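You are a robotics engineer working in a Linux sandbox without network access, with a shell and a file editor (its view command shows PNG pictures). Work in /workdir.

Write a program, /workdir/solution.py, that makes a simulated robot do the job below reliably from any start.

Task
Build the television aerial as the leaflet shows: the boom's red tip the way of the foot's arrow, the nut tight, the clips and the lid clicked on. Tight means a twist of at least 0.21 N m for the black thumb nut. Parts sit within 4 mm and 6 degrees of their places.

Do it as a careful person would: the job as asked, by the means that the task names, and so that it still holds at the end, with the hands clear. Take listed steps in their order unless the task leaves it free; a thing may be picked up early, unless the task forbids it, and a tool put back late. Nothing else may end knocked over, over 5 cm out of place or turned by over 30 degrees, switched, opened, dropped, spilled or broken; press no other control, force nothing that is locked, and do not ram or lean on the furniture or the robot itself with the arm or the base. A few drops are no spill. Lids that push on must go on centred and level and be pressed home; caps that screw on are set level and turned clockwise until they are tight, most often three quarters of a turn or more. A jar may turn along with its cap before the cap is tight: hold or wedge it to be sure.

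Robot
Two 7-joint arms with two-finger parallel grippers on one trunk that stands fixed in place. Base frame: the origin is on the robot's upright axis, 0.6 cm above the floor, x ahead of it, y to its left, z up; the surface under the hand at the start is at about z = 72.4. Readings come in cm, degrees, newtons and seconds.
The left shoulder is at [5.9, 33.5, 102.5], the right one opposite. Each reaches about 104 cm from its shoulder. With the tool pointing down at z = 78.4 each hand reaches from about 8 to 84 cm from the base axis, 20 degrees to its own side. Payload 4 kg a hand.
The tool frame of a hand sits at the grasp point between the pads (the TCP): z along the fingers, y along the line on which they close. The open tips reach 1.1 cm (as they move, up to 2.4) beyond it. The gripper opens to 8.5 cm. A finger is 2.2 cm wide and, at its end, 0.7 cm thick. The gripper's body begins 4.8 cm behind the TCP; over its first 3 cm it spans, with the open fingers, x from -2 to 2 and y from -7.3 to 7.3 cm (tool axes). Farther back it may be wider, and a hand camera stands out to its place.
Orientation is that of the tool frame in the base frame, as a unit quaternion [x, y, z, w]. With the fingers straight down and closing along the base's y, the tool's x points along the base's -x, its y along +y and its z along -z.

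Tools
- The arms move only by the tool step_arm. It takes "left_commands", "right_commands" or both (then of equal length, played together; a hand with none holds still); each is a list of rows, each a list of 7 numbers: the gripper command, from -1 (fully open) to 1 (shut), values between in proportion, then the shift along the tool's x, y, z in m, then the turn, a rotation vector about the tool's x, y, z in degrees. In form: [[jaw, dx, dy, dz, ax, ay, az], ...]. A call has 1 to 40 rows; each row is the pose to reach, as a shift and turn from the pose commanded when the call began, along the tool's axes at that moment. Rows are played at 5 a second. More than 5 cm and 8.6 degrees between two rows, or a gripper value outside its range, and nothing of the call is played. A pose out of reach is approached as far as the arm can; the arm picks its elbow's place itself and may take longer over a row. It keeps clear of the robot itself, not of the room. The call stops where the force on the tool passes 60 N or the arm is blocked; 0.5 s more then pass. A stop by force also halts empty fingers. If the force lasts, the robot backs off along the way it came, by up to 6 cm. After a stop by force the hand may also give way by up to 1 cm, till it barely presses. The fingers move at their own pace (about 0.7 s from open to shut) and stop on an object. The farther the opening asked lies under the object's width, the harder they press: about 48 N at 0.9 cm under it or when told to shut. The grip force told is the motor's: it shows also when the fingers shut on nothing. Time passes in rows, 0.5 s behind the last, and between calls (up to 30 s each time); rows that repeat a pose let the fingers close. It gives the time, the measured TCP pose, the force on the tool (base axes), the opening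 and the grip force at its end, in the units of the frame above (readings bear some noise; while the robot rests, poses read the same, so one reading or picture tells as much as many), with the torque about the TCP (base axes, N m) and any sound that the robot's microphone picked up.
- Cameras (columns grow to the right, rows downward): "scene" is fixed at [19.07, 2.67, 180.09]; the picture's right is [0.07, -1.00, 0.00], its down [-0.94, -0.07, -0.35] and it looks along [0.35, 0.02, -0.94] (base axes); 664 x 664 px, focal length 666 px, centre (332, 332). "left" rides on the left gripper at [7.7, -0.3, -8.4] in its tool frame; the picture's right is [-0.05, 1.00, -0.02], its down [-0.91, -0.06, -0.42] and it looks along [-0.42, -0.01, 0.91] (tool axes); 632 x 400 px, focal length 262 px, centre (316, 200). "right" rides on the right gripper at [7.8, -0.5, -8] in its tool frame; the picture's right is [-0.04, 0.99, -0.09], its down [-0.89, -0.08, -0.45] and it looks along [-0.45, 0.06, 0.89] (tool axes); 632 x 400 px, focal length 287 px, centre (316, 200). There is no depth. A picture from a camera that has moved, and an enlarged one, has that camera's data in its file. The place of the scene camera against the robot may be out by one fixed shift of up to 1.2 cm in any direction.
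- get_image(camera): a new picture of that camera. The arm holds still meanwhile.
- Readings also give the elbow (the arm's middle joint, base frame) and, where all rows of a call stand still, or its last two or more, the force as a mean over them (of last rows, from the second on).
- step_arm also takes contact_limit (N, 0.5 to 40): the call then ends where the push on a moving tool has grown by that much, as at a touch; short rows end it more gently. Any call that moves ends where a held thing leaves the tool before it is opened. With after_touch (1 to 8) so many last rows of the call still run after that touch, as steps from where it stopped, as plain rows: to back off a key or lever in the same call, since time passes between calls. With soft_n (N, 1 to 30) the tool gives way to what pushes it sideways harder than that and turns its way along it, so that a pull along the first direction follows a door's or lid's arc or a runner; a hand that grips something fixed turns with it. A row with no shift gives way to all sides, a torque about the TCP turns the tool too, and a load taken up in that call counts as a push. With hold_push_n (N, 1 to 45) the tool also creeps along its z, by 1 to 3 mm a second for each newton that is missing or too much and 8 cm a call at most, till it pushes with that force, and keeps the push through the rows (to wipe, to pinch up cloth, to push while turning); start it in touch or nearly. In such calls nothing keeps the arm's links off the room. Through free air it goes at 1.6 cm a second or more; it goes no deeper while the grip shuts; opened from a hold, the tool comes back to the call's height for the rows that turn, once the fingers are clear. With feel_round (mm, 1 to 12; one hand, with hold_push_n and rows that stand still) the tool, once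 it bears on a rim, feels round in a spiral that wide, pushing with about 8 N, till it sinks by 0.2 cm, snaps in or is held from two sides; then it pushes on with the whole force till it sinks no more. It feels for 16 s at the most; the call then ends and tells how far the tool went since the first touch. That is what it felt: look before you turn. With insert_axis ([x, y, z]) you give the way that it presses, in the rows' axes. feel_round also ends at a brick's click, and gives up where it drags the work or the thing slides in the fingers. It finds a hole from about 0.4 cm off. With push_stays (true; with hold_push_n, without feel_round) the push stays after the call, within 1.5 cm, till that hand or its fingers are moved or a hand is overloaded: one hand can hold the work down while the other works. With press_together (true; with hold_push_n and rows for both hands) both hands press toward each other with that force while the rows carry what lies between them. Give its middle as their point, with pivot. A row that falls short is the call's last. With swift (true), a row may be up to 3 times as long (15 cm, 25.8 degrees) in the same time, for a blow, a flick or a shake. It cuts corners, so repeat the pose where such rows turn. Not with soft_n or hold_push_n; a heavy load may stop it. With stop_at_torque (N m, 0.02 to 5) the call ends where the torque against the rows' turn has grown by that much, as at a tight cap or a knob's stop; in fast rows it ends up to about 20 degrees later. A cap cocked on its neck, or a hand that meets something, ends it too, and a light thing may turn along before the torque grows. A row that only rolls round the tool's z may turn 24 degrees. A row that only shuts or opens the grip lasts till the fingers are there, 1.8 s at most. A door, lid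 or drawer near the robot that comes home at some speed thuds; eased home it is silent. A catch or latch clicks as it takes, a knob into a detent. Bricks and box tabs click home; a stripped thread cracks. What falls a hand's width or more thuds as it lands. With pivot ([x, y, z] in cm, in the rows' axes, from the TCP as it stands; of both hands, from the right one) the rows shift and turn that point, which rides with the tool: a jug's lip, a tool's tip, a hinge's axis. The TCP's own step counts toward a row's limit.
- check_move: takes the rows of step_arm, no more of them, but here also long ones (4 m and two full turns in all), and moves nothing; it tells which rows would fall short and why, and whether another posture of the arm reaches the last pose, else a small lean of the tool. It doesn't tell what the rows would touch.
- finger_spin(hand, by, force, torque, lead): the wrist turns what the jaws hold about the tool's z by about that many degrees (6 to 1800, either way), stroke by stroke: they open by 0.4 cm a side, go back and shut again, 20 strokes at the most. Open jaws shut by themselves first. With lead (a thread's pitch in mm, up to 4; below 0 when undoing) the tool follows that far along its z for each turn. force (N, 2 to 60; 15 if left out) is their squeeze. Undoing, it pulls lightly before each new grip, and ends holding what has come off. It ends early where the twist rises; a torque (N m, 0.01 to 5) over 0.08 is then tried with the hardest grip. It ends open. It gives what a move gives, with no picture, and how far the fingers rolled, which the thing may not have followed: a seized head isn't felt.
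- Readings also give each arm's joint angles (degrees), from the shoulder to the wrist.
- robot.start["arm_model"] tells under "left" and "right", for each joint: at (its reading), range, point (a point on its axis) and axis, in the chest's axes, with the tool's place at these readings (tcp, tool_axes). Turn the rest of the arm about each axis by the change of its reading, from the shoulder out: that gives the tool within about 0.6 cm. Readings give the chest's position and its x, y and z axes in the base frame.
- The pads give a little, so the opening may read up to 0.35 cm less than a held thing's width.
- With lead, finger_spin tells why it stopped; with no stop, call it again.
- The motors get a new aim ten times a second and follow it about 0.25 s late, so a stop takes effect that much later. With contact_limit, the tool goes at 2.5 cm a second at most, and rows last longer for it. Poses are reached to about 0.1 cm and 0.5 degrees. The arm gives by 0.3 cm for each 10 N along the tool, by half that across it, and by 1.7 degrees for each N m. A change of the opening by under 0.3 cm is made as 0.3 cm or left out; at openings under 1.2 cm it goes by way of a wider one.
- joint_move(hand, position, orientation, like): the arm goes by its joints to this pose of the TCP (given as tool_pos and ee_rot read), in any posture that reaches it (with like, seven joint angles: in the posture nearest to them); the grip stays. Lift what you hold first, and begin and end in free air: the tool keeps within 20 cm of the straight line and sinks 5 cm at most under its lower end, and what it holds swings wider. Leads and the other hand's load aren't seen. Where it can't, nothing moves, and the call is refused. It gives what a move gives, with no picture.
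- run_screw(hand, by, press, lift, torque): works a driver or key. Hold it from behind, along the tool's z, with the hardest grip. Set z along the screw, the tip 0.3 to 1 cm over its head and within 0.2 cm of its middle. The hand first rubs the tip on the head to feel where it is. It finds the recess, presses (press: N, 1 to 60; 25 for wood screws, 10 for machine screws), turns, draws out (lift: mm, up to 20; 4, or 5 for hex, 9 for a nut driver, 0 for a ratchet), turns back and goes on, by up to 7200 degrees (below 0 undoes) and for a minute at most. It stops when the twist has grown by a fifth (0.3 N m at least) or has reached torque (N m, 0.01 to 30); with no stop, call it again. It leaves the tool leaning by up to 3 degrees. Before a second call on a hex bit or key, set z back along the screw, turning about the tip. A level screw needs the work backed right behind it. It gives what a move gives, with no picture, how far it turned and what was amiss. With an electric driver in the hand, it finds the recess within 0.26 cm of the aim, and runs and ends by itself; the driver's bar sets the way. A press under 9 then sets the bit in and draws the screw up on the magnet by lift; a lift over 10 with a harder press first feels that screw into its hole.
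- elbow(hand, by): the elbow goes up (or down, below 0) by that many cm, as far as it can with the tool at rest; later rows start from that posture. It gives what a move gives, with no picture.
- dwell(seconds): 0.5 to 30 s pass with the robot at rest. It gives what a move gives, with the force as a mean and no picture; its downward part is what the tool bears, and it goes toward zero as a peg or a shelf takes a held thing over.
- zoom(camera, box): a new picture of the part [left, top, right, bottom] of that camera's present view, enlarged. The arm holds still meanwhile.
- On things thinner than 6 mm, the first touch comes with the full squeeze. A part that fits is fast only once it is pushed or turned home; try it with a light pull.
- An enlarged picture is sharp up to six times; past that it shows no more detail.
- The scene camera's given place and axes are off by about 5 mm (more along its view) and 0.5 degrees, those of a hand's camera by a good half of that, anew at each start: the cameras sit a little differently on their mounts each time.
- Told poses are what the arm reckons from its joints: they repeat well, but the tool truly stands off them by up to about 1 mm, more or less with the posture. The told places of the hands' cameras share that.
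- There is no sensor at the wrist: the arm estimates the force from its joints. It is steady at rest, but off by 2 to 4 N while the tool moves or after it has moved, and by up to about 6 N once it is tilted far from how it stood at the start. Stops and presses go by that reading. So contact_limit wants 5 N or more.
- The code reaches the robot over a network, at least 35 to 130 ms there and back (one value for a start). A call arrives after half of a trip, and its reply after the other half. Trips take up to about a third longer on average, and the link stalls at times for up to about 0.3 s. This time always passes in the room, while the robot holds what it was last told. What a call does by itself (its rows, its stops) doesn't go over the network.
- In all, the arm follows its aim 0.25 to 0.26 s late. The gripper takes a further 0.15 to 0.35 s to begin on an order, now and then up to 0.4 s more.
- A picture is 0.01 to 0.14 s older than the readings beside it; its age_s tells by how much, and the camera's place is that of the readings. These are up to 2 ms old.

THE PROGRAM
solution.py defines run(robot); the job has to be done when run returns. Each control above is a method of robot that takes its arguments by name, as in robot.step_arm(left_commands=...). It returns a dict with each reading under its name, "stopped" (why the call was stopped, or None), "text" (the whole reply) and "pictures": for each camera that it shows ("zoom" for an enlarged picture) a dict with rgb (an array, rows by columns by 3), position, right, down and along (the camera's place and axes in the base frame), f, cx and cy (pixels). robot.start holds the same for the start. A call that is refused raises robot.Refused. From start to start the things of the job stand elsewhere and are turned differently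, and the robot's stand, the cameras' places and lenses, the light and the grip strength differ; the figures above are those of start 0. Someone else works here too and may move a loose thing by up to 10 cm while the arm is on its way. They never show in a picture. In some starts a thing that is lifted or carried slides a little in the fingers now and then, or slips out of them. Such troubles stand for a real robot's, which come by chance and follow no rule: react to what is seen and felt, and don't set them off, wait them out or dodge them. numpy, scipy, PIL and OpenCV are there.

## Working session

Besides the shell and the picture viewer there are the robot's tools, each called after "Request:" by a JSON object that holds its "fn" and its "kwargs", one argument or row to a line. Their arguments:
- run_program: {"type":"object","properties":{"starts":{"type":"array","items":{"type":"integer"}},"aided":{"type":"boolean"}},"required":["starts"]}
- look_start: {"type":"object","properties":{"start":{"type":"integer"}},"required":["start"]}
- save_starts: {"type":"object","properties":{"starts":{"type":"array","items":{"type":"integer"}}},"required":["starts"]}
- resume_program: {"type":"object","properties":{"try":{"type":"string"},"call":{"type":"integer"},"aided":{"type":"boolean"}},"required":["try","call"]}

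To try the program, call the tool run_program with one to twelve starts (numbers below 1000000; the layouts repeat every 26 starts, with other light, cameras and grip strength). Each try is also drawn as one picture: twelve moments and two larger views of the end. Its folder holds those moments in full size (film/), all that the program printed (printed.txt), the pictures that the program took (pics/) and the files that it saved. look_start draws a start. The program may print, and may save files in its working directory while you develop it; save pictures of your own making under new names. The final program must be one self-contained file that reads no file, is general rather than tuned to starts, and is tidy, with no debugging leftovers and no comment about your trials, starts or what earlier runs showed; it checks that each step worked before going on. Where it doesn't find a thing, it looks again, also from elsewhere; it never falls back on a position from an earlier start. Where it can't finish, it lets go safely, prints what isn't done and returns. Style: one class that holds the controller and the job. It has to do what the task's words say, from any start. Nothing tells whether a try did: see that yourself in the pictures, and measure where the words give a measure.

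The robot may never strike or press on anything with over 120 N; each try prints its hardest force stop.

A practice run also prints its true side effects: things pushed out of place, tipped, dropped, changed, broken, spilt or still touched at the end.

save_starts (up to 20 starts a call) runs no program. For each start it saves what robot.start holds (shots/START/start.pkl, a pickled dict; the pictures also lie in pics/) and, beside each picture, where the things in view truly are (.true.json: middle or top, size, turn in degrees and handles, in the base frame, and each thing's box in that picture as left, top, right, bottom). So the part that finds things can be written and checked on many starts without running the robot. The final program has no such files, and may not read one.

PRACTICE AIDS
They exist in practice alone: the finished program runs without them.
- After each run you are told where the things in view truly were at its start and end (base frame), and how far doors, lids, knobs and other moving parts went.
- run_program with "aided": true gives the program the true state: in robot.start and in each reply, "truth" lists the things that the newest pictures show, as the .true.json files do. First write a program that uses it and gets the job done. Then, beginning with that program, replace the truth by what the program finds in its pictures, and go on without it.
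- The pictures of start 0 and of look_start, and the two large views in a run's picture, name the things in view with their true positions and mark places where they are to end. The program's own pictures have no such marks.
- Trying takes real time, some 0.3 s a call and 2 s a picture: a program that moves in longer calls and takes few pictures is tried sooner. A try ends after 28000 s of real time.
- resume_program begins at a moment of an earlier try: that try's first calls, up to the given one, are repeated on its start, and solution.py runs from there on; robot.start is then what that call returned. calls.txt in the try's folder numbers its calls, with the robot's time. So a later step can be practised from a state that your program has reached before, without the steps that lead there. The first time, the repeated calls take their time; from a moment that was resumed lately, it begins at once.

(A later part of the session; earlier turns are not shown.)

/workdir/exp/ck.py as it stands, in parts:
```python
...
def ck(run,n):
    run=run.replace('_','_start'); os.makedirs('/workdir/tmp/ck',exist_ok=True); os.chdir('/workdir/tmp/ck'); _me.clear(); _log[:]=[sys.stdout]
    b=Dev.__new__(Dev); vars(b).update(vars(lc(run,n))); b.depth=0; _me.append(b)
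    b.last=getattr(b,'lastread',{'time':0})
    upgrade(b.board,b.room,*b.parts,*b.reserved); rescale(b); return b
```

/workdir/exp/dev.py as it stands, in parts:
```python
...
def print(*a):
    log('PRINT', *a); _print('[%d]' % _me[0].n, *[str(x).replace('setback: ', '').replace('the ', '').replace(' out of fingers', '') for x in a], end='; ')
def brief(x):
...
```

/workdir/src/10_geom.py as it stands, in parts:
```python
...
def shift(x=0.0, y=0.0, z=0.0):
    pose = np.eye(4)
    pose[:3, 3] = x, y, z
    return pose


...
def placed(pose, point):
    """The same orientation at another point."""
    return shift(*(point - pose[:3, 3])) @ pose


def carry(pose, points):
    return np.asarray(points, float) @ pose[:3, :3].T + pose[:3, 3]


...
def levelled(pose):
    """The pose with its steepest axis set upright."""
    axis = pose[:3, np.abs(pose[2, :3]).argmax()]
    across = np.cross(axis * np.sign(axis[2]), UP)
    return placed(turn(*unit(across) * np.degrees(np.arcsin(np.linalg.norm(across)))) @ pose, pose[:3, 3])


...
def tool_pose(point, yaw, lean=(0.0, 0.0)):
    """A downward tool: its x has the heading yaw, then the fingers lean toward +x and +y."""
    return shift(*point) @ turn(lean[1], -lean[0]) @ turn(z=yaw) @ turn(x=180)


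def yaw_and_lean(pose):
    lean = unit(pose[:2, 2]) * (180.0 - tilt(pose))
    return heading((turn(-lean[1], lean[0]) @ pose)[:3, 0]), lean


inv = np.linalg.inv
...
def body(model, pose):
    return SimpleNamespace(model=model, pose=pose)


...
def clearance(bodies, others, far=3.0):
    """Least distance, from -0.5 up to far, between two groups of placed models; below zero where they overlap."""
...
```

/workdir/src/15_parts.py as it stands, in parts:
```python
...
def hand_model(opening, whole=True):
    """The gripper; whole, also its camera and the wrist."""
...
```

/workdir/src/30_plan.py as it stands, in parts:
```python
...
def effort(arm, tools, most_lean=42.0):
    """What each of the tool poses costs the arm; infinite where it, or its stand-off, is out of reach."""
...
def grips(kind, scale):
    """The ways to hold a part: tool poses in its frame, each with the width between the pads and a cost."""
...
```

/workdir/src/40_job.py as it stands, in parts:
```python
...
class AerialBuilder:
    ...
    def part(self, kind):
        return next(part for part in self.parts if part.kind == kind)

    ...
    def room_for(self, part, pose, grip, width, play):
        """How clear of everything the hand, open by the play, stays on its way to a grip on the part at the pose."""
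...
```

Request:
{"fn": "run_program", "kwargs": {
  "starts": [87,88,89,90,91,92,93,94,95]
}}

```text
start 87: the program ran to its end; ended at 1256 s after 644 calls; force stops 0; side effects: none; picture: runs/040_start87/film.png
truly, at the start (base frame, cm): aerial foot middle [75.5, -8.8, 78.0], turned 89.0 degrees; aerial boom middle [59.5, 2.1, 74.6], turned 84.0 degrees; green balun board middle [68.1, 6.6, 74.4], turned 128.0 degrees; black thumb nut middle [63.6, -34.9, 74.6], turned 173.0 degrees; long reflector rod middle [72.9, 40.4, 75.2], turned 125.0 degrees; folded dipole loop middle [78.6, 25.7, 75.4], turned -113.0 degrees; grey dipole lid middle [70.7, 15.6, 74.3], turned -106.0 degrees; blue director rod middle [59.8, -29.2, 75.2], turned -95.0 degrees; blue director rod middle [71.9, -34.5, 74.5], turned -19.0 degrees; yellow director rod middle [75.0, -24.7, 75.2], turned 84.0 degrees; yellow director rod middle [48.3, -15.7, 73.7], turned -174.0 degrees; orange director rod middle [61.2, -23.3, 75.2], turned 80.0 degrees; orange director rod middle [62.4, -37.9, 74.5], turned -109.0 degrees; green work board middle [70.5, 1.2, 73.2], turned -96.0 degrees
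truly, at the end (base frame, cm): aerial foot middle [43.4, 2.9, 77.2], turned 84.0 degrees; aerial boom middle [43.5, 3.2, 79.8], turned 84.0 degrees; black thumb nut middle [43.4, 2.9, 81.4], turned 164.0 degrees; long reflector rod middle [41.4, -17.0, 81.0], turned 84.0 degrees; folded dipole loop middle [42.0, -10.9, 81.1], turned -96.0 degrees; grey dipole lid middle [42.0, -10.9, 83.2], turned -96.0 degrees; blue director rod middle [42.6, -5.3, 81.0], turned -96.0 degrees; blue director rod middle [43.0, -0.8, 81.0], turned -95.0 degrees; yellow director rod middle [44.4, 12.3, 81.0], turned 84.0 degrees; yellow director rod middle [43.9, 7.6, 81.0], turned -96.0 degrees; orange director rod middle [44.9, 17.1, 81.0], turned 85.0 degrees; orange director rod middle [45.4, 21.8, 81.0], turned -96.0 degrees; black metal valve middle [68.0, 53.1, 76.2], turned 0.0 degrees; red valve middle [72.1, 49.3, 77.0], turned -116.0 degrees; green work board middle [70.5, 1.2, 73.2], turned -96.0 degrees
[111] yellow slipped; [642] aerial is built; end: stage 15 calls 644 t 1256.0 cpu 90 MB 438

start 88: the program ran to its end; ended at 1244 s after 616 calls; force stops 0; side effects: none; picture: runs/040_start88/film.png
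truly, at the start (base frame, cm): aerial foot middle [69.9, 8.7, 78.4], turned -40.0 degrees; aerial boom middle [52.8, 6.1, 75.2], turned 93.0 degrees; green balun board middle [58.2, 29.7, 75.1], turned -2.0 degrees; black thumb nut middle [59.4, 21.7, 75.2], turned -161.0 degrees; long reflector rod middle [63.6, 45.9, 75.1], turned 75.0 degrees; folded dipole loop middle [62.6, 39.3, 76.0], turned -91.0 degrees; grey dipole lid middle [69.0, 31.5, 75.0], turned -145.0 degrees; blue director rod middle [57.2, -16.6, 75.8], turned 94.0 degrees; blue director rod middle [78.7, -29.5, 75.1], turned -110.0 degrees; yellow director rod middle [74.9, -15.9, 75.1], turned -159.0 degrees; yellow director rod middle [42.5, -15.2, 74.3], turned -111.0 degrees; orange director rod middle [56.1, -21.7, 75.8], turned 88.0 degrees; orange director rod middle [62.6, -34.1, 74.9], turned -88.0 degrees; green work board middle [63.5, 6.8, 73.9], turned -87.0 degrees
truly, at the end (base frame, cm): aerial foot middle [36.7, 2.9, 77.7], turned 92.0 degrees; aerial boom middle [36.7, 3.2, 80.2], turned 93.0 degrees; black thumb nut middle [36.7, 2.9, 81.7], turned 43.0 degrees; long reflector rod middle [37.6, -16.3, 81.3], turned 93.0 degrees; folded dipole loop middle [37.3, -10.4, 81.4], turned -88.0 degrees; grey dipole lid middle [37.3, -10.4, 83.4], turned -88.0 degrees; blue director rod middle [37.1, -5.0, 81.3], turned 93.0 degrees; blue director rod middle [36.9, -0.7, 81.3], turned -87.0 degrees; yellow director rod middle [36.4, 11.9, 81.3], turned -87.0 degrees; yellow director rod middle [36.6, 7.4, 81.3], turned -87.0 degrees; orange director rod middle [36.2, 16.5, 81.3], turned 93.0 degrees; orange director rod middle [36.0, 21.0, 81.3], turned -87.0 degrees; red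 valve middle [58.2, 54.8, 77.6], turned -107.0 degrees; black metal valve middle [57.9, 60.6, 77.4], turned -47.0 degrees; tall glass valve middle [64.2, 55.0, 79.2], turned -117.0 degrees; white cartridge fuse middle [64.0, 60.9, 75.4], turned -87.0 degrees
[614] aerial is built; end: stage 15 calls 616 t 1243.9 cpu 63 MB 377

start 89: the program ran to its end; ended at 1144 s after 610 calls; force stops 0; side effects: none; picture: runs/040_start89/film.png
truly, at the start (base frame, cm): aerial foot middle [73.1, 18.0, 77.9], turned 163.0 degrees; aerial boom middle [56.1, 5.2, 74.6], turned 86.0 degrees; green balun board middle [63.4, 31.5, 74.4], turned 31.0 degrees; black thumb nut middle [68.9, -32.8, 74.5], turned 133.0 degrees; long reflector rod middle [77.8, 40.3, 75.2], turned -82.0 degrees; folded dipole loop middle [70.6, 34.2, 75.3], turned -85.0 degrees; grey dipole lid middle [61.9, 1.6, 74.3], turned -42.0 degrees; blue director rod middle [56.7, -25.5, 75.2], turned -105.0 degrees; blue director rod middle [71.8, -32.5, 75.2], turned -94.0 degrees; yellow director rod middle [77.8, -18.6, 74.4], turned -99.0 degrees; yellow director rod middle [56.5, -34.0, 74.4], turned 115.0 degrees; orange director rod middle [59.4, -21.6, 75.2], turned -107.0 degrees; orange director rod middle [74.9, -24.7, 75.2], turned -113.0 degrees; green work board middle [67.3, 4.8, 73.2], turned -94.0 degrees
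truly, at the end (base frame, cm): aerial foot middle [39.9, 3.0, 77.1], turned 87.0 degrees; aerial boom middle [39.8, 3.2, 79.7], turned 87.0 degrees; black thumb nut middle [39.9, 3.0, 81.2], turned -56.0 degrees; long reflector rod middle [38.9, -16.6, 80.8], turned -93.0 degrees; folded dipole loop middle [39.2, -10.6, 80.9], turned -93.0 degrees; grey dipole lid middle [39.2, -10.6, 83.0], turned -93.0 degrees; blue director rod middle [39.7, -0.7, 80.8], turned -93.0 degrees; blue director rod middle [39.4, -5.1, 80.8], turned -93.0 degrees; yellow director rod middle [40.1, 7.6, 80.8], turned -93.0 degrees; yellow director rod middle [40.3, 12.2, 80.8], turned 87.0 degrees; orange director rod middle [40.5, 16.9, 80.8], turned -93.0 degrees; orange director rod middle [40.7, 21.5, 80.8], turned -92.0 degrees; red valve middle [67.4, 53.1, 76.9], turned -114.0 degrees; tall glass valve middle [73.3, 52.7, 78.5], turned -124.0 degrees
[273] reflector slipped; [323] balun slipped; [500] yellow slipped; [608] aerial is built; end: stage 15 calls 610 t 1144.1 cpu 68 MB 352

start 90: the program ran to its end; ended at 1029 s after 532 calls; force stops 0; side effects: none; picture: runs/040_start90/film.png
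truly, at the start (base frame, cm): aerial foot middle [71.3, -8.9, 77.5], turned 146.0 degrees; aerial boom middle [55.1, -7.5, 74.4], turned 85.0 degrees; green balun board middle [61.3, 7.9, 74.3], turned -60.0 degrees; black thumb nut middle [57.5, -24.2, 74.4], turned -106.0 degrees; long reflector rod middle [68.2, 31.8, 74.3], turned -59.0 degrees; folded dipole loop middle [69.7, 22.9, 75.1], turned -80.0 degrees; grey dipole lid middle [70.1, 15.1, 74.1], turned 114.0 degrees; blue director rod middle [72.3, -34.4, 75.0], turned -94.0 degrees; blue director rod middle [76.7, -39.7, 74.3], turned -109.0 degrees; yellow director rod middle [58.3, -37.5, 75.0], turned -107.0 degrees; yellow director rod middle [53.5, -42.6, 75.0], turned -93.0 degrees; orange director rod middle [58.6, -30.6, 75.0], turned -89.0 degrees; orange director rod middle [61.8, -50.2, 73.6], turned -145.0 degrees; green work board middle [66.5, -8.2, 73.1], turned -95.0 degrees
truly, at the end (base frame, cm): aerial foot middle [39.8, 3.2, 76.8], turned 84.0 degrees; aerial boom middle [39.9, 3.6, 79.2], turned 85.0 degrees; black thumb nut middle [39.8, 3.2, 80.6], turned -61.0 degrees; long reflector rod middle [38.1, -15.2, 80.2], turned 84.0 degrees; folded dipole loop middle [38.6, -9.5, 80.4], turned -95.0 degrees; grey dipole lid middle [38.6, -9.5, 82.3], turned 85.0 degrees; blue director rod middle [39.1, -4.3, 80.2], turned -95.0 degrees; blue director rod middle [39.5, -0.1, 80.2], turned -95.0 degrees; yellow director rod middle [40.3, 7.7, 80.2], turned -95.0 degrees; yellow director rod middle [40.7, 12.1, 80.2], turned -96.0 degrees; orange director rod middle [41.1, 16.5, 80.2], turned -94.0 degrees; orange director rod middle [41.5, 20.9, 80.2], turned -95.0 degrees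; red valve middle [66.4, 38.9, 76.8], turned -115.0 degrees; green work board middle [66.5, -8.2, 73.1], turned -95.0 degrees; black metal valve middle [66.9, 44.9, 76.6], turned -55.0 degrees; gold valve middle [67.4, 50.8, 76.8], turned -85.0 degrees
[531] aerial is built; end: stage 15 calls 532 t 1029.2 cpu 59 MB 387

start 91: the program ran to its end; ended at 1208 s after 608 calls; force stops 0; side effects: none; picture: runs/040_start91/film.png
truly, at the start (base frame, cm): aerial foot middle [71.5, 4.5, 77.9], turned 82.0 degrees; aerial boom middle [57.4, 2.3, 74.6], turned 85.0 degrees; green balun board middle [65.8, 25.0, 74.4], turned 95.0 degrees; black thumb nut middle [79.9, -23.2, 74.5], turned 98.0 degrees; long reflector rod middle [70.5, 39.0, 75.2], turned 82.0 degrees; folded dipole loop middle [71.1, 32.2, 75.3], turned -79.0 degrees; grey dipole lid middle [75.6, 25.5, 74.3], turned -173.0 degrees; blue director rod middle [58.5, -26.4, 75.2], turned 109.0 degrees; blue director rod middle [69.5, -39.9, 74.1], turned -87.0 degrees; yellow director rod middle [76.9, -32.9, 74.4], turned -84.0 degrees; yellow director rod middle [56.9, -33.2, 75.2], turned -58.0 degrees; orange director rod middle [43.2, -19.5, 73.7], turned -179.0 degrees; orange director rod middle [71.9, -23.5, 74.4], turned 5.0 degrees; green work board middle [68.6, 1.7, 73.2], turned -95.0 degrees; red valve middle [69.1, 49.7, 77.1], turned -115.0 degrees
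truly, at the end (base frame, cm): aerial foot middle [41.3, 3.0, 77.1], turned 86.0 degrees; aerial boom middle [41.3, 3.3, 79.7], turned 87.0 degrees; black thumb nut middle [41.3, 3.0, 81.2], turned 11.0 degrees; long reflector rod middle [40.1, -16.5, 80.8], turned 87.0 degrees; folded dipole loop middle [40.5, -10.5, 80.9], turned -93.0 degrees; grey dipole lid middle [40.5, -10.5, 82.9], turned 86.0 degrees; blue director rod middle [40.8, -5.0, 80.8], turned 87.0 degrees; blue director rod middle [41.1, -0.6, 80.8], turned -93.0 degrees; yellow director rod middle [41.8, 12.3, 80.8], turned -93.0 degrees; yellow director rod middle [41.6, 7.6, 80.8], turned -93.0 degrees; orange director rod middle [42.1, 16.9, 80.8], turned -93.0 degrees; orange director rod middle [42.4, 21.6, 80.8], turned -93.0 degrees; red valve middle [69.1, 49.7, 77.1], turned -115.0 degrees; black metal valve middle [69.6, 55.8, 76.9], turned -55.0 degrees; tall glass valve middle [75.4, 49.2, 78.8], turned -125.0 degrees; green work board middle [68.7, 1.7, 73.2], turned -95.0 degrees
[187] fingers met something over nut; [606] aerial is built; end: stage 15 calls 608 t 1207.8 cpu 82 MB 389

start 92: the program ran to its end; ended at 1204 s after 613 calls; force stops 0; side effects: none; picture: runs/040_start92/film.png
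truly, at the start (base frame, cm): aerial foot middle [67.3, -20.2, 78.6], turned -80.0 degrees; aerial boom middle [53.2, -11.4, 75.5], turned 85.0 degrees; green balun board middle [62.0, 4.8, 75.3], turned 71.0 degrees; black thumb nut middle [64.1, -51.1, 75.4], turned -10.0 degrees; long reflector rod middle [73.2, 24.5, 75.3], turned 74.0 degrees; folded dipole loop middle [66.6, 19.4, 76.2], turned -91.0 degrees; grey dipole lid middle [75.7, 8.4, 75.2], turned -8.0 degrees; blue director rod middle [52.5, -46.0, 75.3], turned 34.0 degrees; blue director rod middle [71.9, -45.9, 75.3], turned -83.0 degrees; yellow director rod middle [67.3, -37.4, 76.0], turned -105.0 degrees; yellow director rod middle [38.3, -30.7, 74.5], turned 141.0 degrees; orange director rod middle [53.7, -35.9, 76.0], turned 102.0 degrees; orange director rod middle [71.1, -43.5, 76.0], turned 78.0 degrees; green work board middle [64.5, -12.1, 74.1], turned -95.0 degrees
truly, at the end (base frame, cm): aerial foot middle [38.1, 3.1, 77.8], turned 85.0 degrees; aerial boom middle [38.2, 3.4, 80.3], turned 85.0 degrees; black thumb nut middle [38.1, 3.1, 81.7], turned 33.0 degrees; long reflector rod middle [36.5, -15.6, 81.3], turned 85.0 degrees; folded dipole loop middle [37.0, -9.8, 81.5], turned -95.0 degrees; grey dipole lid middle [37.0, -9.8, 83.4], turned -96.0 degrees; blue director rod middle [37.5, -4.6, 81.3], turned -95.0 degrees; blue director rod middle [37.8, -0.3, 81.3], turned -95.0 degrees; yellow director rod middle [38.9, 12.0, 81.3], turned -95.0 degrees; yellow director rod middle [38.5, 7.6, 81.3], turned -95.0 degrees; orange director rod middle [39.3, 16.5, 81.3], turned 86.0 degrees; orange director rod middle [39.7, 20.9, 81.3], turned 86.0 degrees; red valve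 middle [60.9, 35.0, 77.3], turned -141.0 degrees; green work board middle [64.5, -12.1, 74.1], turned -95.0 degrees; aerial leaflet middle [91.6, -14.5, 86.6], turned -95.0 degrees; tall glass valve middle [71.5, 35.4, 79.6], turned -125.0 degrees
[395] no way to grip blue; [611] aerial is built; end: stage 15 calls 613 t 1204.1 cpu 85 MB 422

start 93: the program ran to its end; ended at 733 s after 314 calls; force stops 0; side effects: none; picture: runs/040_start93/film.png
truly, at the start (base frame, cm): aerial foot middle [67.9, 16.5, 78.3], turned 78.0 degrees; aerial boom middle [50.9, 9.0, 75.4], turned 94.0 degrees; green balun board middle [55.1, 35.7, 75.2], turned 142.0 degrees; black thumb nut middle [74.5, -25.3, 75.3], turned -40.0 degrees; long reflector rod middle [58.9, 53.1, 74.9], turned 94.0 degrees; folded dipole loop middle [60.8, 40.9, 76.0], turned -140.0 degrees; grey dipole lid middle [57.5, 6.3, 75.1], turned -26.0 degrees; blue director rod middle [58.7, -16.9, 75.9], turned -105.0 degrees; blue director rod middle [72.1, -21.8, 75.9], turned -92.0 degrees; yellow director rod middle [65.5, -31.0, 74.5], turned 106.0 degrees; yellow director rod middle [55.4, -12.1, 75.9], turned 96.0 degrees; orange director rod middle [54.6, -22.8, 75.9], turned -88.0 degrees; orange director rod middle [74.6, -12.2, 75.2], turned 41.0 degrees; green work board middle [62.1, 12.2, 74.1], turned -86.0 degrees; aerial leaflet middle [89.9, 16.5, 87.0], turned -88.0 degrees
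truly, at the end (base frame, cm): 
[215] dipole slipped; [299] no free place for reflector; [300] no free place for reflector; [301] no free place for reflector; [302] no free place for reflector; [303] no free place for reflector; [304] no free place for reflector; [305] no free place for reflector; [306] no free place for reflector; [307] no free place for reflector; [308] no free place for reflector; [308] not done: reflector, balun, lid, blue, blue, yellow, yellow, orange, orange; end: stage 7 calls 314 t 732.6 cpu 72 MB 429

start 94: the program ran to its end; ended at 1074 s after 573 calls; force stops 0; side effects: none; picture: runs/040_start94/film.png
truly, at the start (base frame, cm): aerial foot middle [71.1, 4.0, 78.5], turned 170.0 degrees; aerial boom middle [58.2, -0.2, 75.6], turned 87.0 degrees; green balun board middle [68.9, 20.7, 75.4], turned -18.0 degrees; black thumb nut middle [62.3, -15.4, 75.6], turned 122.0 degrees; long reflector rod middle [71.6, 35.1, 76.1], turned 73.0 degrees; folded dipole loop middle [70.5, 28.4, 76.3], turned -102.0 degrees; grey dipole lid middle [75.3, 21.4, 75.3], turned 103.0 degrees; blue director rod middle [58.6, -23.9, 76.1], turned 84.0 degrees; blue director rod middle [62.7, -39.7, 75.5], turned -142.0 degrees; yellow director rod middle [58.1, -29.3, 76.1], turned -108.0 degrees; yellow director rod middle [77.1, -32.3, 75.5], turned 126.0 degrees; orange director rod middle [73.8, -23.7, 76.1], turned 177.0 degrees; orange director rod middle [78.7, -44.3, 74.7], turned -33.0 degrees; green work board middle [69.2, -0.4, 74.3], turned -93.0 degrees
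truly, at the end (base frame, cm): aerial foot middle [42.4, 2.9, 77.7], turned 87.0 degrees; aerial boom middle [42.5, 3.2, 80.0], turned 88.0 degrees; black thumb nut middle [42.4, 2.9, 81.3], turned -15.0 degrees; long reflector rod middle [41.7, -14.4, 81.0], turned 88.0 degrees; folded dipole loop middle [42.0, -9.0, 81.1], turned -92.0 degrees; grey dipole lid middle [42.0, -9.0, 82.9], turned 88.0 degrees; blue director rod middle [42.2, -4.2, 81.0], turned 88.0 degrees; blue director rod middle [42.3, -0.2, 81.0], turned -92.0 degrees; yellow director rod middle [42.6, 7.1, 81.0], turned -92.0 degrees; yellow director rod middle [42.8, 11.2, 81.0], turned -92.0 degrees; orange director rod middle [43.0, 15.4, 81.0], turned 88.0 degrees; orange director rod middle [43.2, 19.5, 81.0], turned -92.0 degrees; red valve middle [68.6, 47.9, 77.9], turned -113.0 degrees; green work board middle [69.3, -0.4, 74.3], turned -93.0 degrees; tall glass valve middle [74.5, 47.6, 79.5], turned -123.0 degrees
[197] fingers missed dipole; [202] dipole isn't where it was; [512] no way to grip orange; [571] aerial is built; end: stage 15 calls 573 t 1074.3 cpu 64 MB 378

start 95: the program ran to its end; ended at 1276 s after 638 calls; force stops 0; side effects: none; picture: runs/040_start95/film.png
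truly, at the start (base frame, cm): aerial foot middle [63.7, -9.9, 77.4], turned -60.0 degrees; aerial boom middle [51.8, -6.7, 74.3], turned 84.0 degrees; green balun board middle [66.4, 35.2, 73.8], turned -127.0 degrees; black thumb nut middle [73.1, -32.1, 74.2], turned 82.0 degrees; long reflector rod middle [68.4, 28.6, 74.8], turned -99.0 degrees; folded dipole loop middle [65.9, 21.9, 75.0], turned -109.0 degrees; grey dipole lid middle [60.6, 10.9, 74.0], turned -81.0 degrees; blue director rod middle [50.4, -33.3, 74.1], turned 81.0 degrees; blue director rod middle [68.1, -34.1, 74.8], turned -93.0 degrees; yellow director rod middle [71.2, -50.2, 73.4], turned -94.0 degrees; yellow director rod middle [52.9, -44.4, 74.1], turned -146.0 degrees; orange director rod middle [38.8, -23.9, 73.3], turned -63.0 degrees; orange director rod middle [67.6, -39.5, 74.8], turned -94.0 degrees; green work board middle [63.5, -6.0, 72.9], turned -96.0 degrees
truly, at the end (base frame, cm): aerial foot middle [36.8, 3.3, 76.6], turned 83.0 degrees; aerial boom middle [36.8, 3.5, 79.0], turned 84.0 degrees; black thumb nut middle [36.8, 3.3, 80.4], turned 101.0 degrees; long reflector rod middle [34.9, -15.3, 80.0], turned -96.0 degrees; folded dipole loop middle [35.5, -9.6, 80.2], turned -96.0 degrees; grey dipole lid middle [35.5, -9.6, 82.1], turned -96.0 degrees; blue director rod middle [36.0, -4.4, 80.0], turned -95.0 degrees; blue director rod middle [36.4, -0.2, 80.0], turned -95.0 degrees; yellow director rod middle [37.7, 12.0, 80.0], turned -96.0 degrees; yellow director rod middle [37.2, 7.6, 80.0], turned -96.0 degrees; orange director rod middle [38.1, 16.4, 80.0], turned 86.0 degrees; orange director rod middle [38.5, 20.8, 80.0], turned -95.0 degrees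; black metal valve middle [65.5, 48.1, 76.5], turned -56.0 degrees; green work board middle [63.5, -6.0, 72.9], turned -96.0 degrees; tall glass valve middle [71.1, 41.4, 78.4], turned -126.0 degrees; aerial leaflet middle [91.2, -11.6, 85.7], turned -96.0 degrees
[167] nut slipped; [257] reflector slipped; [500] no way to grip yellow; [636] aerial is built; end: stage 15 calls 638 t 1275.7 cpu 71 MB 395
```

```bash
cd /workdir && cat lg.sh lh.sh; ./lh.sh 040_93 255 314 220 | head -90
```

```text
#!/bin/bash
# lg.sh RUN_S from to [width] : log lines in a call range, compact (J=1 keeps the joints)
r=${1/_start/_}; r=${r/_/_start}
awk -v a=$2 -v b=$3 '$1>=a && $1<=b' /workdir/runs/$r/log.txt | grep -v "plan_\|> aim\|< aim\|> feel\|> travel\|CHECKP\|look_at\|uncover\|overlook\|[<>] take \|pick_up\|> bring\|> lower_into\|PRINT\|> free_hands\|> let_go" | sed -E 's/ +/ /g; s/, /,/g; s/step_ //; s/ cpu 0\.[0-9]//; s/\x27//g; s/^ ?([0-9]+) [0-9.]+/\1/; s/ Tz [-0-9.]+//; s/contact_limit: //; s/ \((left|right) hand\)//' | ( [ -n "$J" ] && cat || sed -E 's/ J \[.*E \[[^]]*\]//' ) | cut -c1-${4:-190}
#!/bin/bash
# high-level log
/workdir/lg.sh $1 $2 $3 ${4:-150} | grep -v "joint\|\. [lr] \|park\|withdraw\|recover\|place_foot\|install\|views_over\|> fetch\|> inspect\|> hunt \|free_place [lr]\|> set_down\|bear_on\|touch" | sed -E 's/ yaw [-0-9.\/]+ tilt [0-9.\/]+ z \[[^]]*\]//; s/ n([0-9]+) mv .*/ n\1/'
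259 refit_held dipoleP(36.66 -9.12 82.20 y94.0 t0.0) sc 0.71 n411
259 refit_aerial sc 0.85 n492
259 refit boomP(35.66 2.96 78.91 y94.5 t0.0) True sc 0.87 n212
261 < bring [right dipoleP(36.63 -8.89 79.63 y94.6 t0.3)] cpu 2.3
263 > check_seated right dipoleP(36.63 -8.89 79.63 y94.6 t0.3) dipole@-12.8 0.70
266 refit_aerial sc 0.84 n549
266 refit boomP(35.73 3.00 78.95 y94.8 t0.1) True sc 0.85 n265
266 refit dipoleP(36.76 -9.09 79.60 y94.4 t1.6) True sc 0.73 n448
266 > press dipoleP(36.76 -9.09 79.60 y94.4 t1.6)
282 < press right
282 > check_seated right dipoleP(36.76 -9.09 79.60 y94.4 t1.6) dipole@-12.8 0.40
285 refit_aerial sc 0.85 n556
285 refit boomP(35.76 3.01 78.93 y94.9 t0.1) True sc 0.89 n252
285 refit dipoleP(36.83 -9.00 79.47 y94.6 t0.8) True sc 0.79 n508
285 > move_aside reflectorP(58.65 54.43 74.31 y-78.6 t77.2)
290 refit reflectorP(58.60 54.51 74.38 y-78.3 t82.7) sc 0.79 sc 0.79 n278
295 refit reflectorP(58.65 54.54 74.48 y-78.4 t85.1) sc 0.87 sc 0.87 n292
295 > close_on left reflectorP(58.65 54.54 74.48 y-78.4 t85.1) 83 1.50
299 RAISE no free place for the reflector
300 RAISE no free place for the reflector
301 RAISE no free place for the reflector
302 RAISE no free place for the reflector
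303 RAISE no free place for the reflector
304 RAISE no free place for the reflector
305 RAISE no free place for the reflector
306 RAISE no free place for the reflector
307 RAISE no free place for the reflector
308 RAISE no free place for the reflector
309 RAISE no free place for the reflector
309 > leave left
314 > leave right
```

View /workdir/runs/040_start93/film.png

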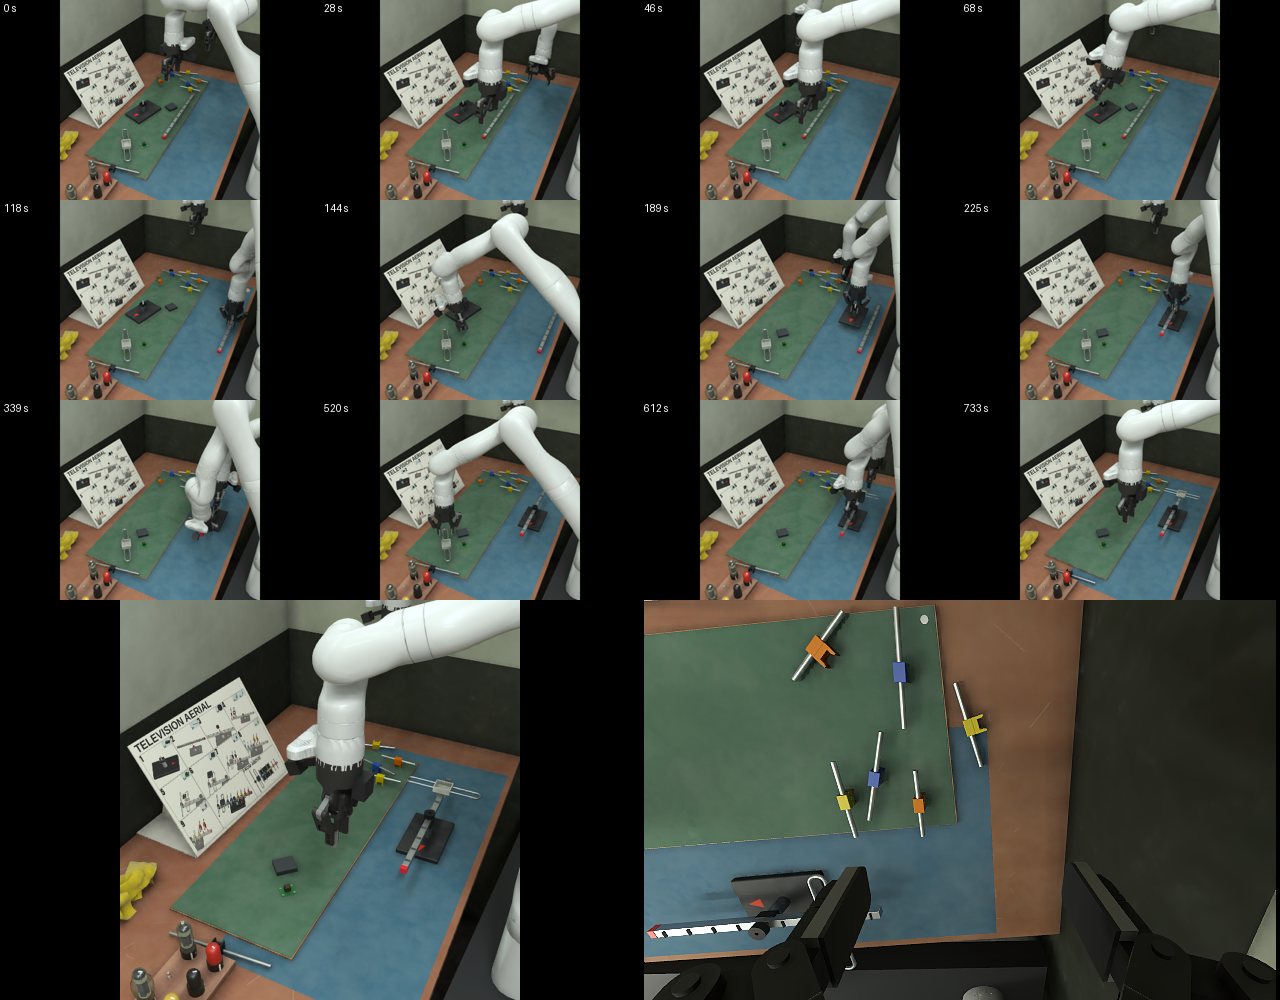

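```bash
cd /workdir && ./lg.sh 040_93 285 301 220 | head -50; ls runs/040_start93/c; cat exp/ck.py; sed -n 120,145p exp/dev.py
```

```text
285 refit_aerial sc 0.85 n556 mv [ 0.07 0.01 -0.02] 0.2 []
285 refit boomP(35.76 3.01 78.93 y94.9 t0.1) True sc 0.89 n252 mv [0.01 0. 0.01] 0.1 
285 refit dipoleP(36.83 -9.00 79.47 y94.6 t0.8) True sc 0.79 n508 mv [ 0.04 -0.05 0.13] 1.0 
285 > install reflector@-18.5
285 > place_foot
285 > fetch reflector P(37.26 -14.28 79.33 y94.9 t0.1)
285 > move_aside reflectorP(58.65 54.43 74.31 y-78.6 t77.2)
286 . joint r 0 T(61.98 -28.97 103.99 y0 l0,0) F [-0.4,0.2,-0.9] w 8.51 g 0.1 
287 . joint l 0 T(58.90 53.13 83.57 y90 l0,0) F [-0.3,1.1,0.6] w 0.0 g 46.9 
287 > inspect left reflectorP(58.65 54.43 74.31 y-78.6 t77.2)
288 . l 2 T(58.90 53.10 83.59 y90 l0,-0) F [-0.5,1.0,0.5] w 8.51 g 0.1 
290 refit reflectorP(58.60 54.51 74.38 y-78.3 t82.7) sc 0.79 sc 0.79 n278 mv [-0.05 0.08 0.07] 5.5
291 . joint l 0 T(58.99 52.98 89.63 y90 l0,-0) F [1.3,0.3,-1.9] w 8.51 g 0.0 
292 . joint l 0 T(59.26 53.56 89.56 y-78 l-4,2) F [1.0,1.8,-0.2] w 8.51 g 0.0 
293 . joint l 0 T(59.28 53.56 83.08 y-78 l-4,2) F [1.5,0.6,0.8] w 8.51 g 0.0 
293 > inspect left reflectorP(58.60 54.51 74.38 y-78.3 t82.7)
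295 refit reflectorP(58.65 54.54 74.48 y-78.4 t85.1) sc 0.87 sc 0.87 n292 mv [0.05 0.03 0.1 ] 2.4
295 > close_on left reflectorP(58.65 54.54 74.48 y-78.4 t85.1) 83 1.50
296 . l 2 T(59.24 53.55 83.06 y-78 l-4,2) F [0.6,1.3,0.8] w 3.76 g 0.5 
297 . l 17 {6.0} T(58.94 53.72 76.66 y-79 l-3,5) F [0.2,1.8,0.6] w 3.76 g 0.1 
298 . l 2 T(58.94 53.72 76.65 y-79 l-3,5) F [0.6,1.4,0.7] w 2.2 g 81.6 
299 . l 11 {10.0} T(58.95 53.68 80.72 y-79 l-3,5) F [1.4,1.6,-0.7] w 2.2 g 81.8 
299 > set_down left
299 > free_place left
299 RAISE no free place for the reflector
299 > recover
299 > withdraw
300 . l 5 T(58.96 53.74 83.70 y-79 l-3,5) F [0.7,1.6,-1.5] w 2.2 g 82.0 
300 > set_down left
300 > free_place left
300 RAISE no free place for the reflector
300 > recover
300 > withdraw
301 . l 5 T(58.91 53.71 86.68 y-79 l-3,5) F [1.1,1.0,-1.5] w 2.2 g 82.2 
301 > set_down left
301 > free_place left
301 RAISE no free place for the reflector
301 > recover
301 > withdraw
0.pkl
101.pkl
150.pkl
170.pkl
20.pkl
205.pkl
215.pkl
285.pkl
299.pkl
300.pkl
301.pkl
302.pkl
303.pkl
304.pkl
305.pkl
306.pkl
307.pkl
308.pkl
309.pkl
314.pkl
40.pkl
"""a Dev object from a checkpoint: ck('018_11',154, hand poses from log)"""
from rl import *
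exec(compile(open('/workdir/exp/dev.py').read(),'dev','exec'))
def ck(run,n):
    run=run.replace('_','_start'); os.makedirs('/workdir/tmp/ck',exist_ok=True); os.chdir('/workdir/tmp/ck'); _me.clear(); _log[:]=[sys.stdout]
    b=Dev.__new__(Dev); vars(b).update(vars(lc(run,n))); b.depth=0; _me.append(b)
    b.last=getattr(b,'lastread',{'time':0})
    upgrade(b.board,b.room,*b.parts,*b.reserved); rescale(b); return b
                if not isinstance(e, RuntimeError): log(traceback.format_exc()); _print('BUG', repr(e))
            raise
        finally: s.depth -= 1
        if r is not None and name not in ('survey',): log('<', name, brief(r), 'cpu %.1f' % (time.process_time() - t))
        return r
    setattr(Dev, name, f)
for _n in vars(AerialBuilder):
    if _n not in ('__init__ call pose width push play follow jaws floor hand_body obstacles load lifted view zoom sharp_view add of_kind missing '
                  'refit refit_held refit_aerial room_for building_room seat_effort seat_for meetings seat_of persist close_views forget '
                  'past_others joints over_boom back_off lift park built part known lose swing route find move_aerial meeting_for sits top_of feel aim exit_for').split() and callable(getattr(AerialBuilder, _n)) and not _n.startswith('__'):
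        traced(_n)
def run(robot):
    b = Dev(robot)
    if RESUME:
        vars(b).update(min((pickle.load(open('/workdir/runs/%s/c/%s.pkl' % tuple(p.replace('_', '_start').split(':')), 'rb')) for p in RESUME.split()), key=lambda c: abs(c['lastread']['time'] - robot.start['time']))); b.skip = b.stage; b.stage = -1
        b.truth = robot.start.get('truth')
        for p in b.parts: p.doubted = getattr(p, 'doubted', getattr(p, 'hunted', False)); p.model = part_model(p.kind, b.scale)
    try: b.build()
    except SystemExit: pass
    except Exception: log(traceback.format_exc()); _print(traceback.format_exc()[-250:])
    b.checkpoint('end')
    _print('end: stage', getattr(b, 'stage', -1), 'calls', b.n, 't', b.last['time'], 'cpu %.0f' % time.process_time(), 'MB', __import__('resource').getrusage(0).ru_maxrss // 1024)
```

```bash
cd /workdir/exp && cat > fp.py <<'EOF'
from ck import *
b=ck('040_93',299)
hand='left'; part=b.held[hand]
print('setbacks',b.setbacks)
print(part.grip, part.width)
hanging = tool_pose(np.zeros(3), yaw_and_lean(b.pose(hand))[0]) @ inv(part.grip)
print(hanging, levelled(hanging))
flat = placed(inv(b.board.pose) @ levelled(hanging), np.zeros(3))
flat = shift(z=-carry(flat, part.model.points)[:, 2].min()) @ flat
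pose=b.board.pose@shift(0,15,0)@flat
print(brief(pose), brief(pose@part.grip), effort(b.arms[hand], pose@part.grip,75))
print(b.room_for(part, shift(z=0.8)@pose, part.grip, part.width,1.5))
h=body(hand_model(round(part.width+1.5,1)), pose@part.grip)
print(clearance([h],[body(part.model,pose)],1.0))
W=grips('reflector',b.scale); print(W.poses[83]); h=body(hand_model(round(part.width+1.5,1)), pose@W.poses[83]);print(clearance([h],[body(part.model,pose)],1.0))
EOF
OMP_NUM_THREADS=1 python3 fp.py; cat rl.py
```

```text
 299  675.6 PRINT setbacks 0
[299] setbacks 0;  299  675.6 PRINT [[ 0.17  0.    0.98 -2.09]
 [ 0.   -1.   -0.    0.  ]
 [ 0.98  0.   -0.17  1.04]
 [ 0.    0.    0.    1.  ]] 2.2136799999999996
[299] [[ 0.17  0.    0.98 -2.09]
 [ 0.   -1.   -0.    0.  ]
 [ 0.98  0.   -0.17  1.04]
 [ 0.    0.    0.    1.  ]] 2.2136799999999996;  299  675.6 PRINT [[ 0.03  0.98  0.19 -0.13]
 [-0.17  0.2  -0.97  0.65]
 [-0.98 -0.    0.17 -2.24]
 [ 0.    0.    0.    1.  ]] [[-0.    0.98  0.2  -0.13]
 [-0.    0.2  -0.98  0.65]
 [-1.   -0.   -0.   -2.24]
 [ 0.    0.    0.    1.  ]]
[299] [[ 0.03  0.98  0.19 -0.13]
 [-0.17  0.2  -0.97  0.65]
 [-0.98 -0.    0.17 -2.24]
 [ 0.    0.    0.    1.  ]] [[-0.    0.98  0.2  -0.13]
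 [-0.    0.2  -0.98  0.65]
 [-1.   -0.   -0.   -2.24]
 [ 0.    0.    0.    1.  ]];  299  675.6 PRINT P(61.04 27.13 75.35 y-78.6 t90.0) T(61.24 26.11 77.45 y-79 l-2,10) 0.2366068393767874
[299] P(61.04 27.13 75.35 y-78.6 t90.0) T(61.24 26.11 77.45 y-79 l-2,10) 0.2366068393767874;  299  675.6 PRINT -1.0
[299] -1.0;  299  675.6 PRINT 0.0883390329485908
[299] 0.0883390329485908;  299  675.6 PRINT [[ 0.17  0.    0.98 -2.1 ]
 [ 0.   -1.   -0.    0.  ]
 [ 0.98  0.   -0.17  1.03]
 [ 0.    0.    0.    1.  ]]
[299] [[ 0.17  0.    0.98 -2.1 ]
 [ 0.   -1.   -0.    0.  ]
 [ 0.98  0.   -0.17  1.03]
 [ 0.    0.    0.    1.  ]];  299  675.6 PRINT 0.10526695933700292
[299] 0.10526695933700292; """helpers to look at what a dev run kept"""
from lib import *
import os
def lv(run,i):
    d=pickle.load(open(f'/workdir/runs/{run}/v/{i}.pkl','rb')); rgb=cv2.imdecode(d.pop('png'),1)
    v=make_view(dict(rgb=rgb,f=d['f'],cx=d['centre'][0]+.5,cy=d['centre'][1]+.5),d['hand'],d['camera'],d['screens'])
    for k in ('id','tool','truth','width'): setattr(v,k,d[k])
    v.rgb=rgb; return v
def lf(run,name):
    out=[]
    for p,pose,a,kw,r in pickle.load(open(f'/workdir/runs/{run}/f/{name}.pkl','rb')):
        pairs=[]
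        for m,i,sc in p: v=lv(run,i); v.screens=sc; pairs.append((m,v))
        out.append(SimpleNamespace(pairs=pairs,pose=pose,a=a,kw=kw,r=r))
    return out
def lc(run,n): return SimpleNamespace(**pickle.load(open(f'/workdir/runs/{run}/c/{n}.pkl','rb')))
def vids(run): return sorted(int(f[:-4]) for f in os.listdir(f'/workdir/runs/{run}/v'))
if __name__=='__main__':
    ims=[]
    for arg in sys.argv[1:]:
        run,name=arg.split(':'); run=run.replace('_','_start')
        if name.isdigit(): ims.append(cv2.resize(lv(run,name).rgb,(632,400),interpolation=cv2.INTER_AREA)); continue
        f=lf(run,name)[-1]
        for m,v in f.pairs: ims.append(cv2.resize(draw(v,[(m,f.r.pose)]),(632,400),interpolation=cv2.INTER_AREA))
    save(ims,2)
```

```bash
cd /workdir; ./lg.sh 040_91 180 196 200 | head -40; echo; ./lg.sh 040_94 188 215 200 | head -60
```

```text
180 . joint l 0 T(39.98 42.03 103.00 y-0 l-0,-0) F [1.0,0.4,1.1] w 8.51 g 0.1 
181 . joint r 0 T(77.60 -24.64 82.56 y30 l17,10) F [2.7,1.4,-1.0] w 0.0 g 46.2 
181 > inspect right nutP(79.96 -23.14 73.68 y-0.0 t0.2)
182 . r 2 T(77.56 -24.52 82.62 y30 l17,10) F [2.6,1.6,-2.1] w 8.51 g 0.0 
184 refit nutP(79.93 -23.14 73.61 y-0.0 t0.2) sc 0.85 sc 0.85 n110 mv [-0.02 0. -0.07] 0.1 sc 0.62 n136 mv [0.04 0.03 0.15] 3.8
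184 refit orangeP(70.45 -23.59 74.52 y4.5 t90.4) True sc 0.87 n123 mv [ 0.06 -0.01 -0.01] 0.9 
184 > close_on right nutP(79.93 -23.14 73.61 y-0.0 t0.2) 552 1.50
185 . r 2 T(77.56 -24.53 82.62 y30 l17,10) F [2.5,1.7,-1.8] w 4.51 g 0.1 
186 . r 17 {6.0} T(79.03 -23.73 77.88 y30 l17,10) F [2.4,-0.2,0.3] w 4.51 g 0.1 STOP row 14: touch 
187 . r 1 T(78.96 -23.75 78.10 y30 l17,10) F [2.1,0.4,0.2] w 4.51 g 0.1 
187 RAISE the fingers met something over the nut
187 > recover
187 > withdraw
188 . r 5 T(77.51 -24.64 82.76 y30 l17,10) F [2.9,2.8,-0.8] w 4.51 g 0.0 
188 > install nut@0
188 > place_foot
188 > fetch nut P(41.20 3.06 80.32 y85.6 t0.1)
188 > move_aside nutP(79.93 -23.14 73.61 y-0.0 t0.2)
189 . joint r 0 T(78.02 -21.16 82.53 y-45 l14,-14) F [1.1,1.4,-0.8] w 4.51 g 0.1 
189 > inspect right nutP(79.93 -23.14 73.61 y-0.0 t0.2)
190 . r 2 T(78.00 -21.17 82.59 y-45 l14,-14) F [1.4,1.4,-1.4] w 8.51 g 0.1 
192 refit nutP(79.91 -23.15 73.57 y-0.0 t0.3) sc 0.88 sc 0.88 n110 mv [-0.03 -0.01 -0.03] 0.0 sc 0.65 n136 mv [ 0.04 -0.03 0.16] 3.9
192 refit orangeP(70.43 -23.59 74.52 y4.1 t90.1) True sc 0.85 n122 mv [-0.02 -0. 0. ] 0.5 
192 > close_on right nutP(79.91 -23.15 73.57 y-0.0 t0.3) 2043 1.50
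193 . r 2 T(78.00 -21.17 82.59 y-45 l14,-14) F [1.6,1.1,-1.4] w 4.51 g 0.0 
194 . r 17 {6.0} T(79.54 -22.79 76.45 y-45 l14,-14) F [1.4,0.3,2.1] w 4.51 g 0.0 
195 . r 2 T(79.53 -22.77 76.46 y-45 l14,-14) F [1.0,0.5,2.4] w 2.91 g 58.1 
196 . r 11 {10.0} T(79.50 -22.83 80.43 y-45 l14,-14) F [1.3,-0.3,0.1] w 2.91 g 58.1 
196 > set_down right
196 > free_place right
196 < free_place P(65.52 -34.15 73.57 y-0.2 t0.0)

188 refit_aerial sc 0.84 n633 mv [ 0.25 -0.07 0. ] 0.6 []
188 refit footP(42.45 2.82 74.01 y87.5 t0.1) True sc 0.77 n286 mv [ 0.01 -0.04 0.04] 0.2 
188 refit nutP(42.43 2.84 80.48 y87.5 t0.3) True sc 0.83 n144 mv [-0.01 0.01 -0.1 ] 0.2 
188 > install dipole@-12.8
188 > place_foot
188 > fetch dipole P(41.95 -9.10 79.53 y87.5 t0.1)
189 . joint r 0 T(61.97 -29.05 104.02 y0 l0,0) F [3.0,-0.7,1.6] w 8.53 g 0.1 
190 . joint l 0 T(70.55 28.37 85.01 y-11 l-0,-0) F [-0.2,-0.3,0.6] w 4.0 g 0.0 
190 > inspect left dipoleP(70.38 28.40 74.70 y78.6 t0.4)
191 . l 2 T(70.52 28.36 85.12 y-11 l-0,-0) F [-1.0,-0.7,0.6] w 8.53 g 0.0 
193 refit dipoleP(70.40 28.44 74.74 y78.5 t1.2) sc 0.75 sc 0.75 n554 mv [0.02 0.04 0.04] 0.9
193 refit lidP(75.16 21.36 74.57 y102.9 t2.2) True sc 0.81 n82 mv [-0.04 -0.01 -0.11] 2.5 
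193 refit reflectorP(71.54 35.13 74.62 y73.4 t1.1) True sc 0.67 n148 mv [-0.07 -0.08 0.16] 1.2 
193 refit balunP(68.87 20.72 74.65 y162.4 t1.2) True sc 0.70 n167 mv [-0.05 -0.04 0.08] 0.7 
193 > close_on left dipoleP(70.40 28.44 74.74 y78.5 t1.2) 74 1.50
194 . l 2 T(70.52 28.36 85.11 y-11 l-0,-0) F [-1.0,-0.7,0.6] w 5.25 g 0.0 
195 . l 17 {6.0} T(70.42 28.56 78.59 y-11 l-1,-0) F [0.6,-0.2,1.6] w 5.25 g 0.1 
196 . l 2 T(70.42 28.56 78.62 y-11 l-1,-0) F [0.6,-0.2,1.6] w 2.73 g 68.1 
197 . l 2 T(70.42 28.56 78.62 y-11 l-1,-0) F [0.6,-0.2,1.6] w 5.31 g 0.1 
197 RAISE the fingers missed the dipole
197 > recover
197 > withdraw
198 . l 5 T(70.53 28.55 83.67 y-11 l-1,-0) F [0.1,0.3,-0.3] w 5.31 g 0.1 
198 > install dipole@-12.8
198 > place_foot
198 > fetch dipole P(41.95 -9.10 79.53 y87.5 t0.1)
199 . joint l 0 T(67.18 29.25 85.27 y-11 l-1,-0) F [0.9,1.1,-0.3] w 5.31 g 0.0 
199 > inspect left dipoleP(70.40 28.44 74.74 y78.5 t1.2)
200 . l 2 T(67.19 29.24 85.24 y-11 l-1,-0) F [1.1,1.2,0.0] w 8.47 g 0.1 
202 refit dipoleP(70.78 28.06 74.48 y78.9 t3.4) sc 0.43 sc 0.43 n488 mv [ 0.38 -0.38 -0.26] 4.1 sc 0.38 n505 mv [-0.61 0.2 0.83] 4.1
202 RAISE the dipole isnt where it was
202 > recover
202 > withdraw
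203 . l 5 T(67.22 29.23 90.18 y-11 l-1,-0) F [1.2,1.7,-0.7] w 8.47 g 0.0 
203 > hunt dipoleP(70.40 28.44 74.74 y78.5 t1.2)
203 > views_over [70.4 28.44 74.74]
204 . joint l 0 T(69.46 21.39 103.55 y-0 l18,-0) F [-0.4,0.4,0.5] w 8.47 g 0.1 
210 . joint l 0 T(61.43 28.42 103.58 y0 l17,-0) F [0.6,-0.2,0.7] w 8.47 g 0.0 
```

```bash
cd /workdir && ./lh.sh 040_94 203 240 200 | head -20; cd exp && OMP_NUM_THREADS=1 python3 rl.py 040_94:192 040_94:201 040_91:183 040_91:191
```

```text
221 find dipole [209,215,221] None dipoleP(64.84 29.62 74.64 y78.8 t1.7) cpu 2
224 refit dipoleP(64.90 29.65 74.70 y78.8 t1.4) sc 0.75 sc 0.75 n554
224 refit lidP(75.16 21.36 74.57 y102.9 t2.2) False sc 0.64 n35
224 refit reflectorP(71.55 35.12 74.61 y73.8 t1.2) True sc 0.63 n123
224 refit balunP(68.87 20.72 74.64 y161.8 t1.1) True sc 0.78 n170
224 > close_on left dipoleP(64.90 29.65 74.70 y78.8 t1.4) 74 1.50
228 < fetch left
228 > seat left dipole@-12.8
232 refit_held dipoleP(41.93 -9.13 82.37 y87.0 t0.4) sc 0.81 n442
232 refit_aerial sc 0.85 n501
232 refit boomP(42.39 2.94 79.06 y87.4 t0.2) True sc 0.90 n225
234 < bring [left dipoleP(41.85 -9.08 79.56 y87.7 t0.5)]
236 > check_seated left dipoleP(41.85 -9.08 79.56 y87.7 t0.5) dipole@-12.8 0.40
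239 refit_aerial sc 0.85 n533
239 refit boomP(42.40 2.94 79.07 y87.4 t0.2) True sc 0.89 n225
239 refit dipoleP(41.89 -9.08 79.58 y87.8 t0.4) True sc 0.78 n508
```

```bash
cd /workdir && cat ed.py | head -40 && diff -r src tmp/src_v8 && echo unchanged
```

```text
"""tiny edit helper: rep(file, old, new)"""
import glob
def rep(old,new,f=None):
    fs=[f] if f else [g for g in sorted(glob.glob('/workdir/src/*.py')) if old in open(g).read()]
    assert len(fs)==1,(fs,old[:80])
    s=open(fs[0]).read(); assert s.count(old)==1,(s.count(old),old[:80]); open(fs[0],'w').write(s.replace(old,new))
def setdef(new,after=None):
    """replace the def (function or method) of the same name, or insert after the def named `after`"""
    import re
    new=new.strip('\n')+'\n'
    m=re.search(r'^( *)def (\w+)\(',new,re.M); ind,name=m.groups()
    pat=re.compile(r'^(?:'+ind+r'@.*\n)*'+ind+r'def '+(after or name)+r'\(.*\n(?:(?:'+ind+r' .*)?\n)*?(?=\n*(?:'+(' {0,%d}'%len(ind))+r'\S|\Z))',re.M)
    for g in sorted(glob.glob('/workdir/src/*.py')):
        s=open(g).read(); k=pat.search(s)
        if k:
            s=s[:k.end()]+('\n' if ind else '\n\n')+new+s[k.end():] if after else s[:k.start()]+new+s[k.end():]
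            open(g,'w').write(s); return
    raise KeyError(after or name)
def deldef(name,ind='    '):
    import re
    pat=re.compile(r'^(?:'+ind+r'@.*\n)*'+ind+r'def '+name+r'\(.*\n(?:(?:'+ind+r' .*)?\n)*',re.M)
    for g in sorted(glob.glob('/workdir/src/*.py')):
        s=open(g).read(); k=pat.search(s)
        if k: open(g,'w').write(s[:k.start()]+s[k.end():]); return
    raise KeyError(name)
unchanged
```

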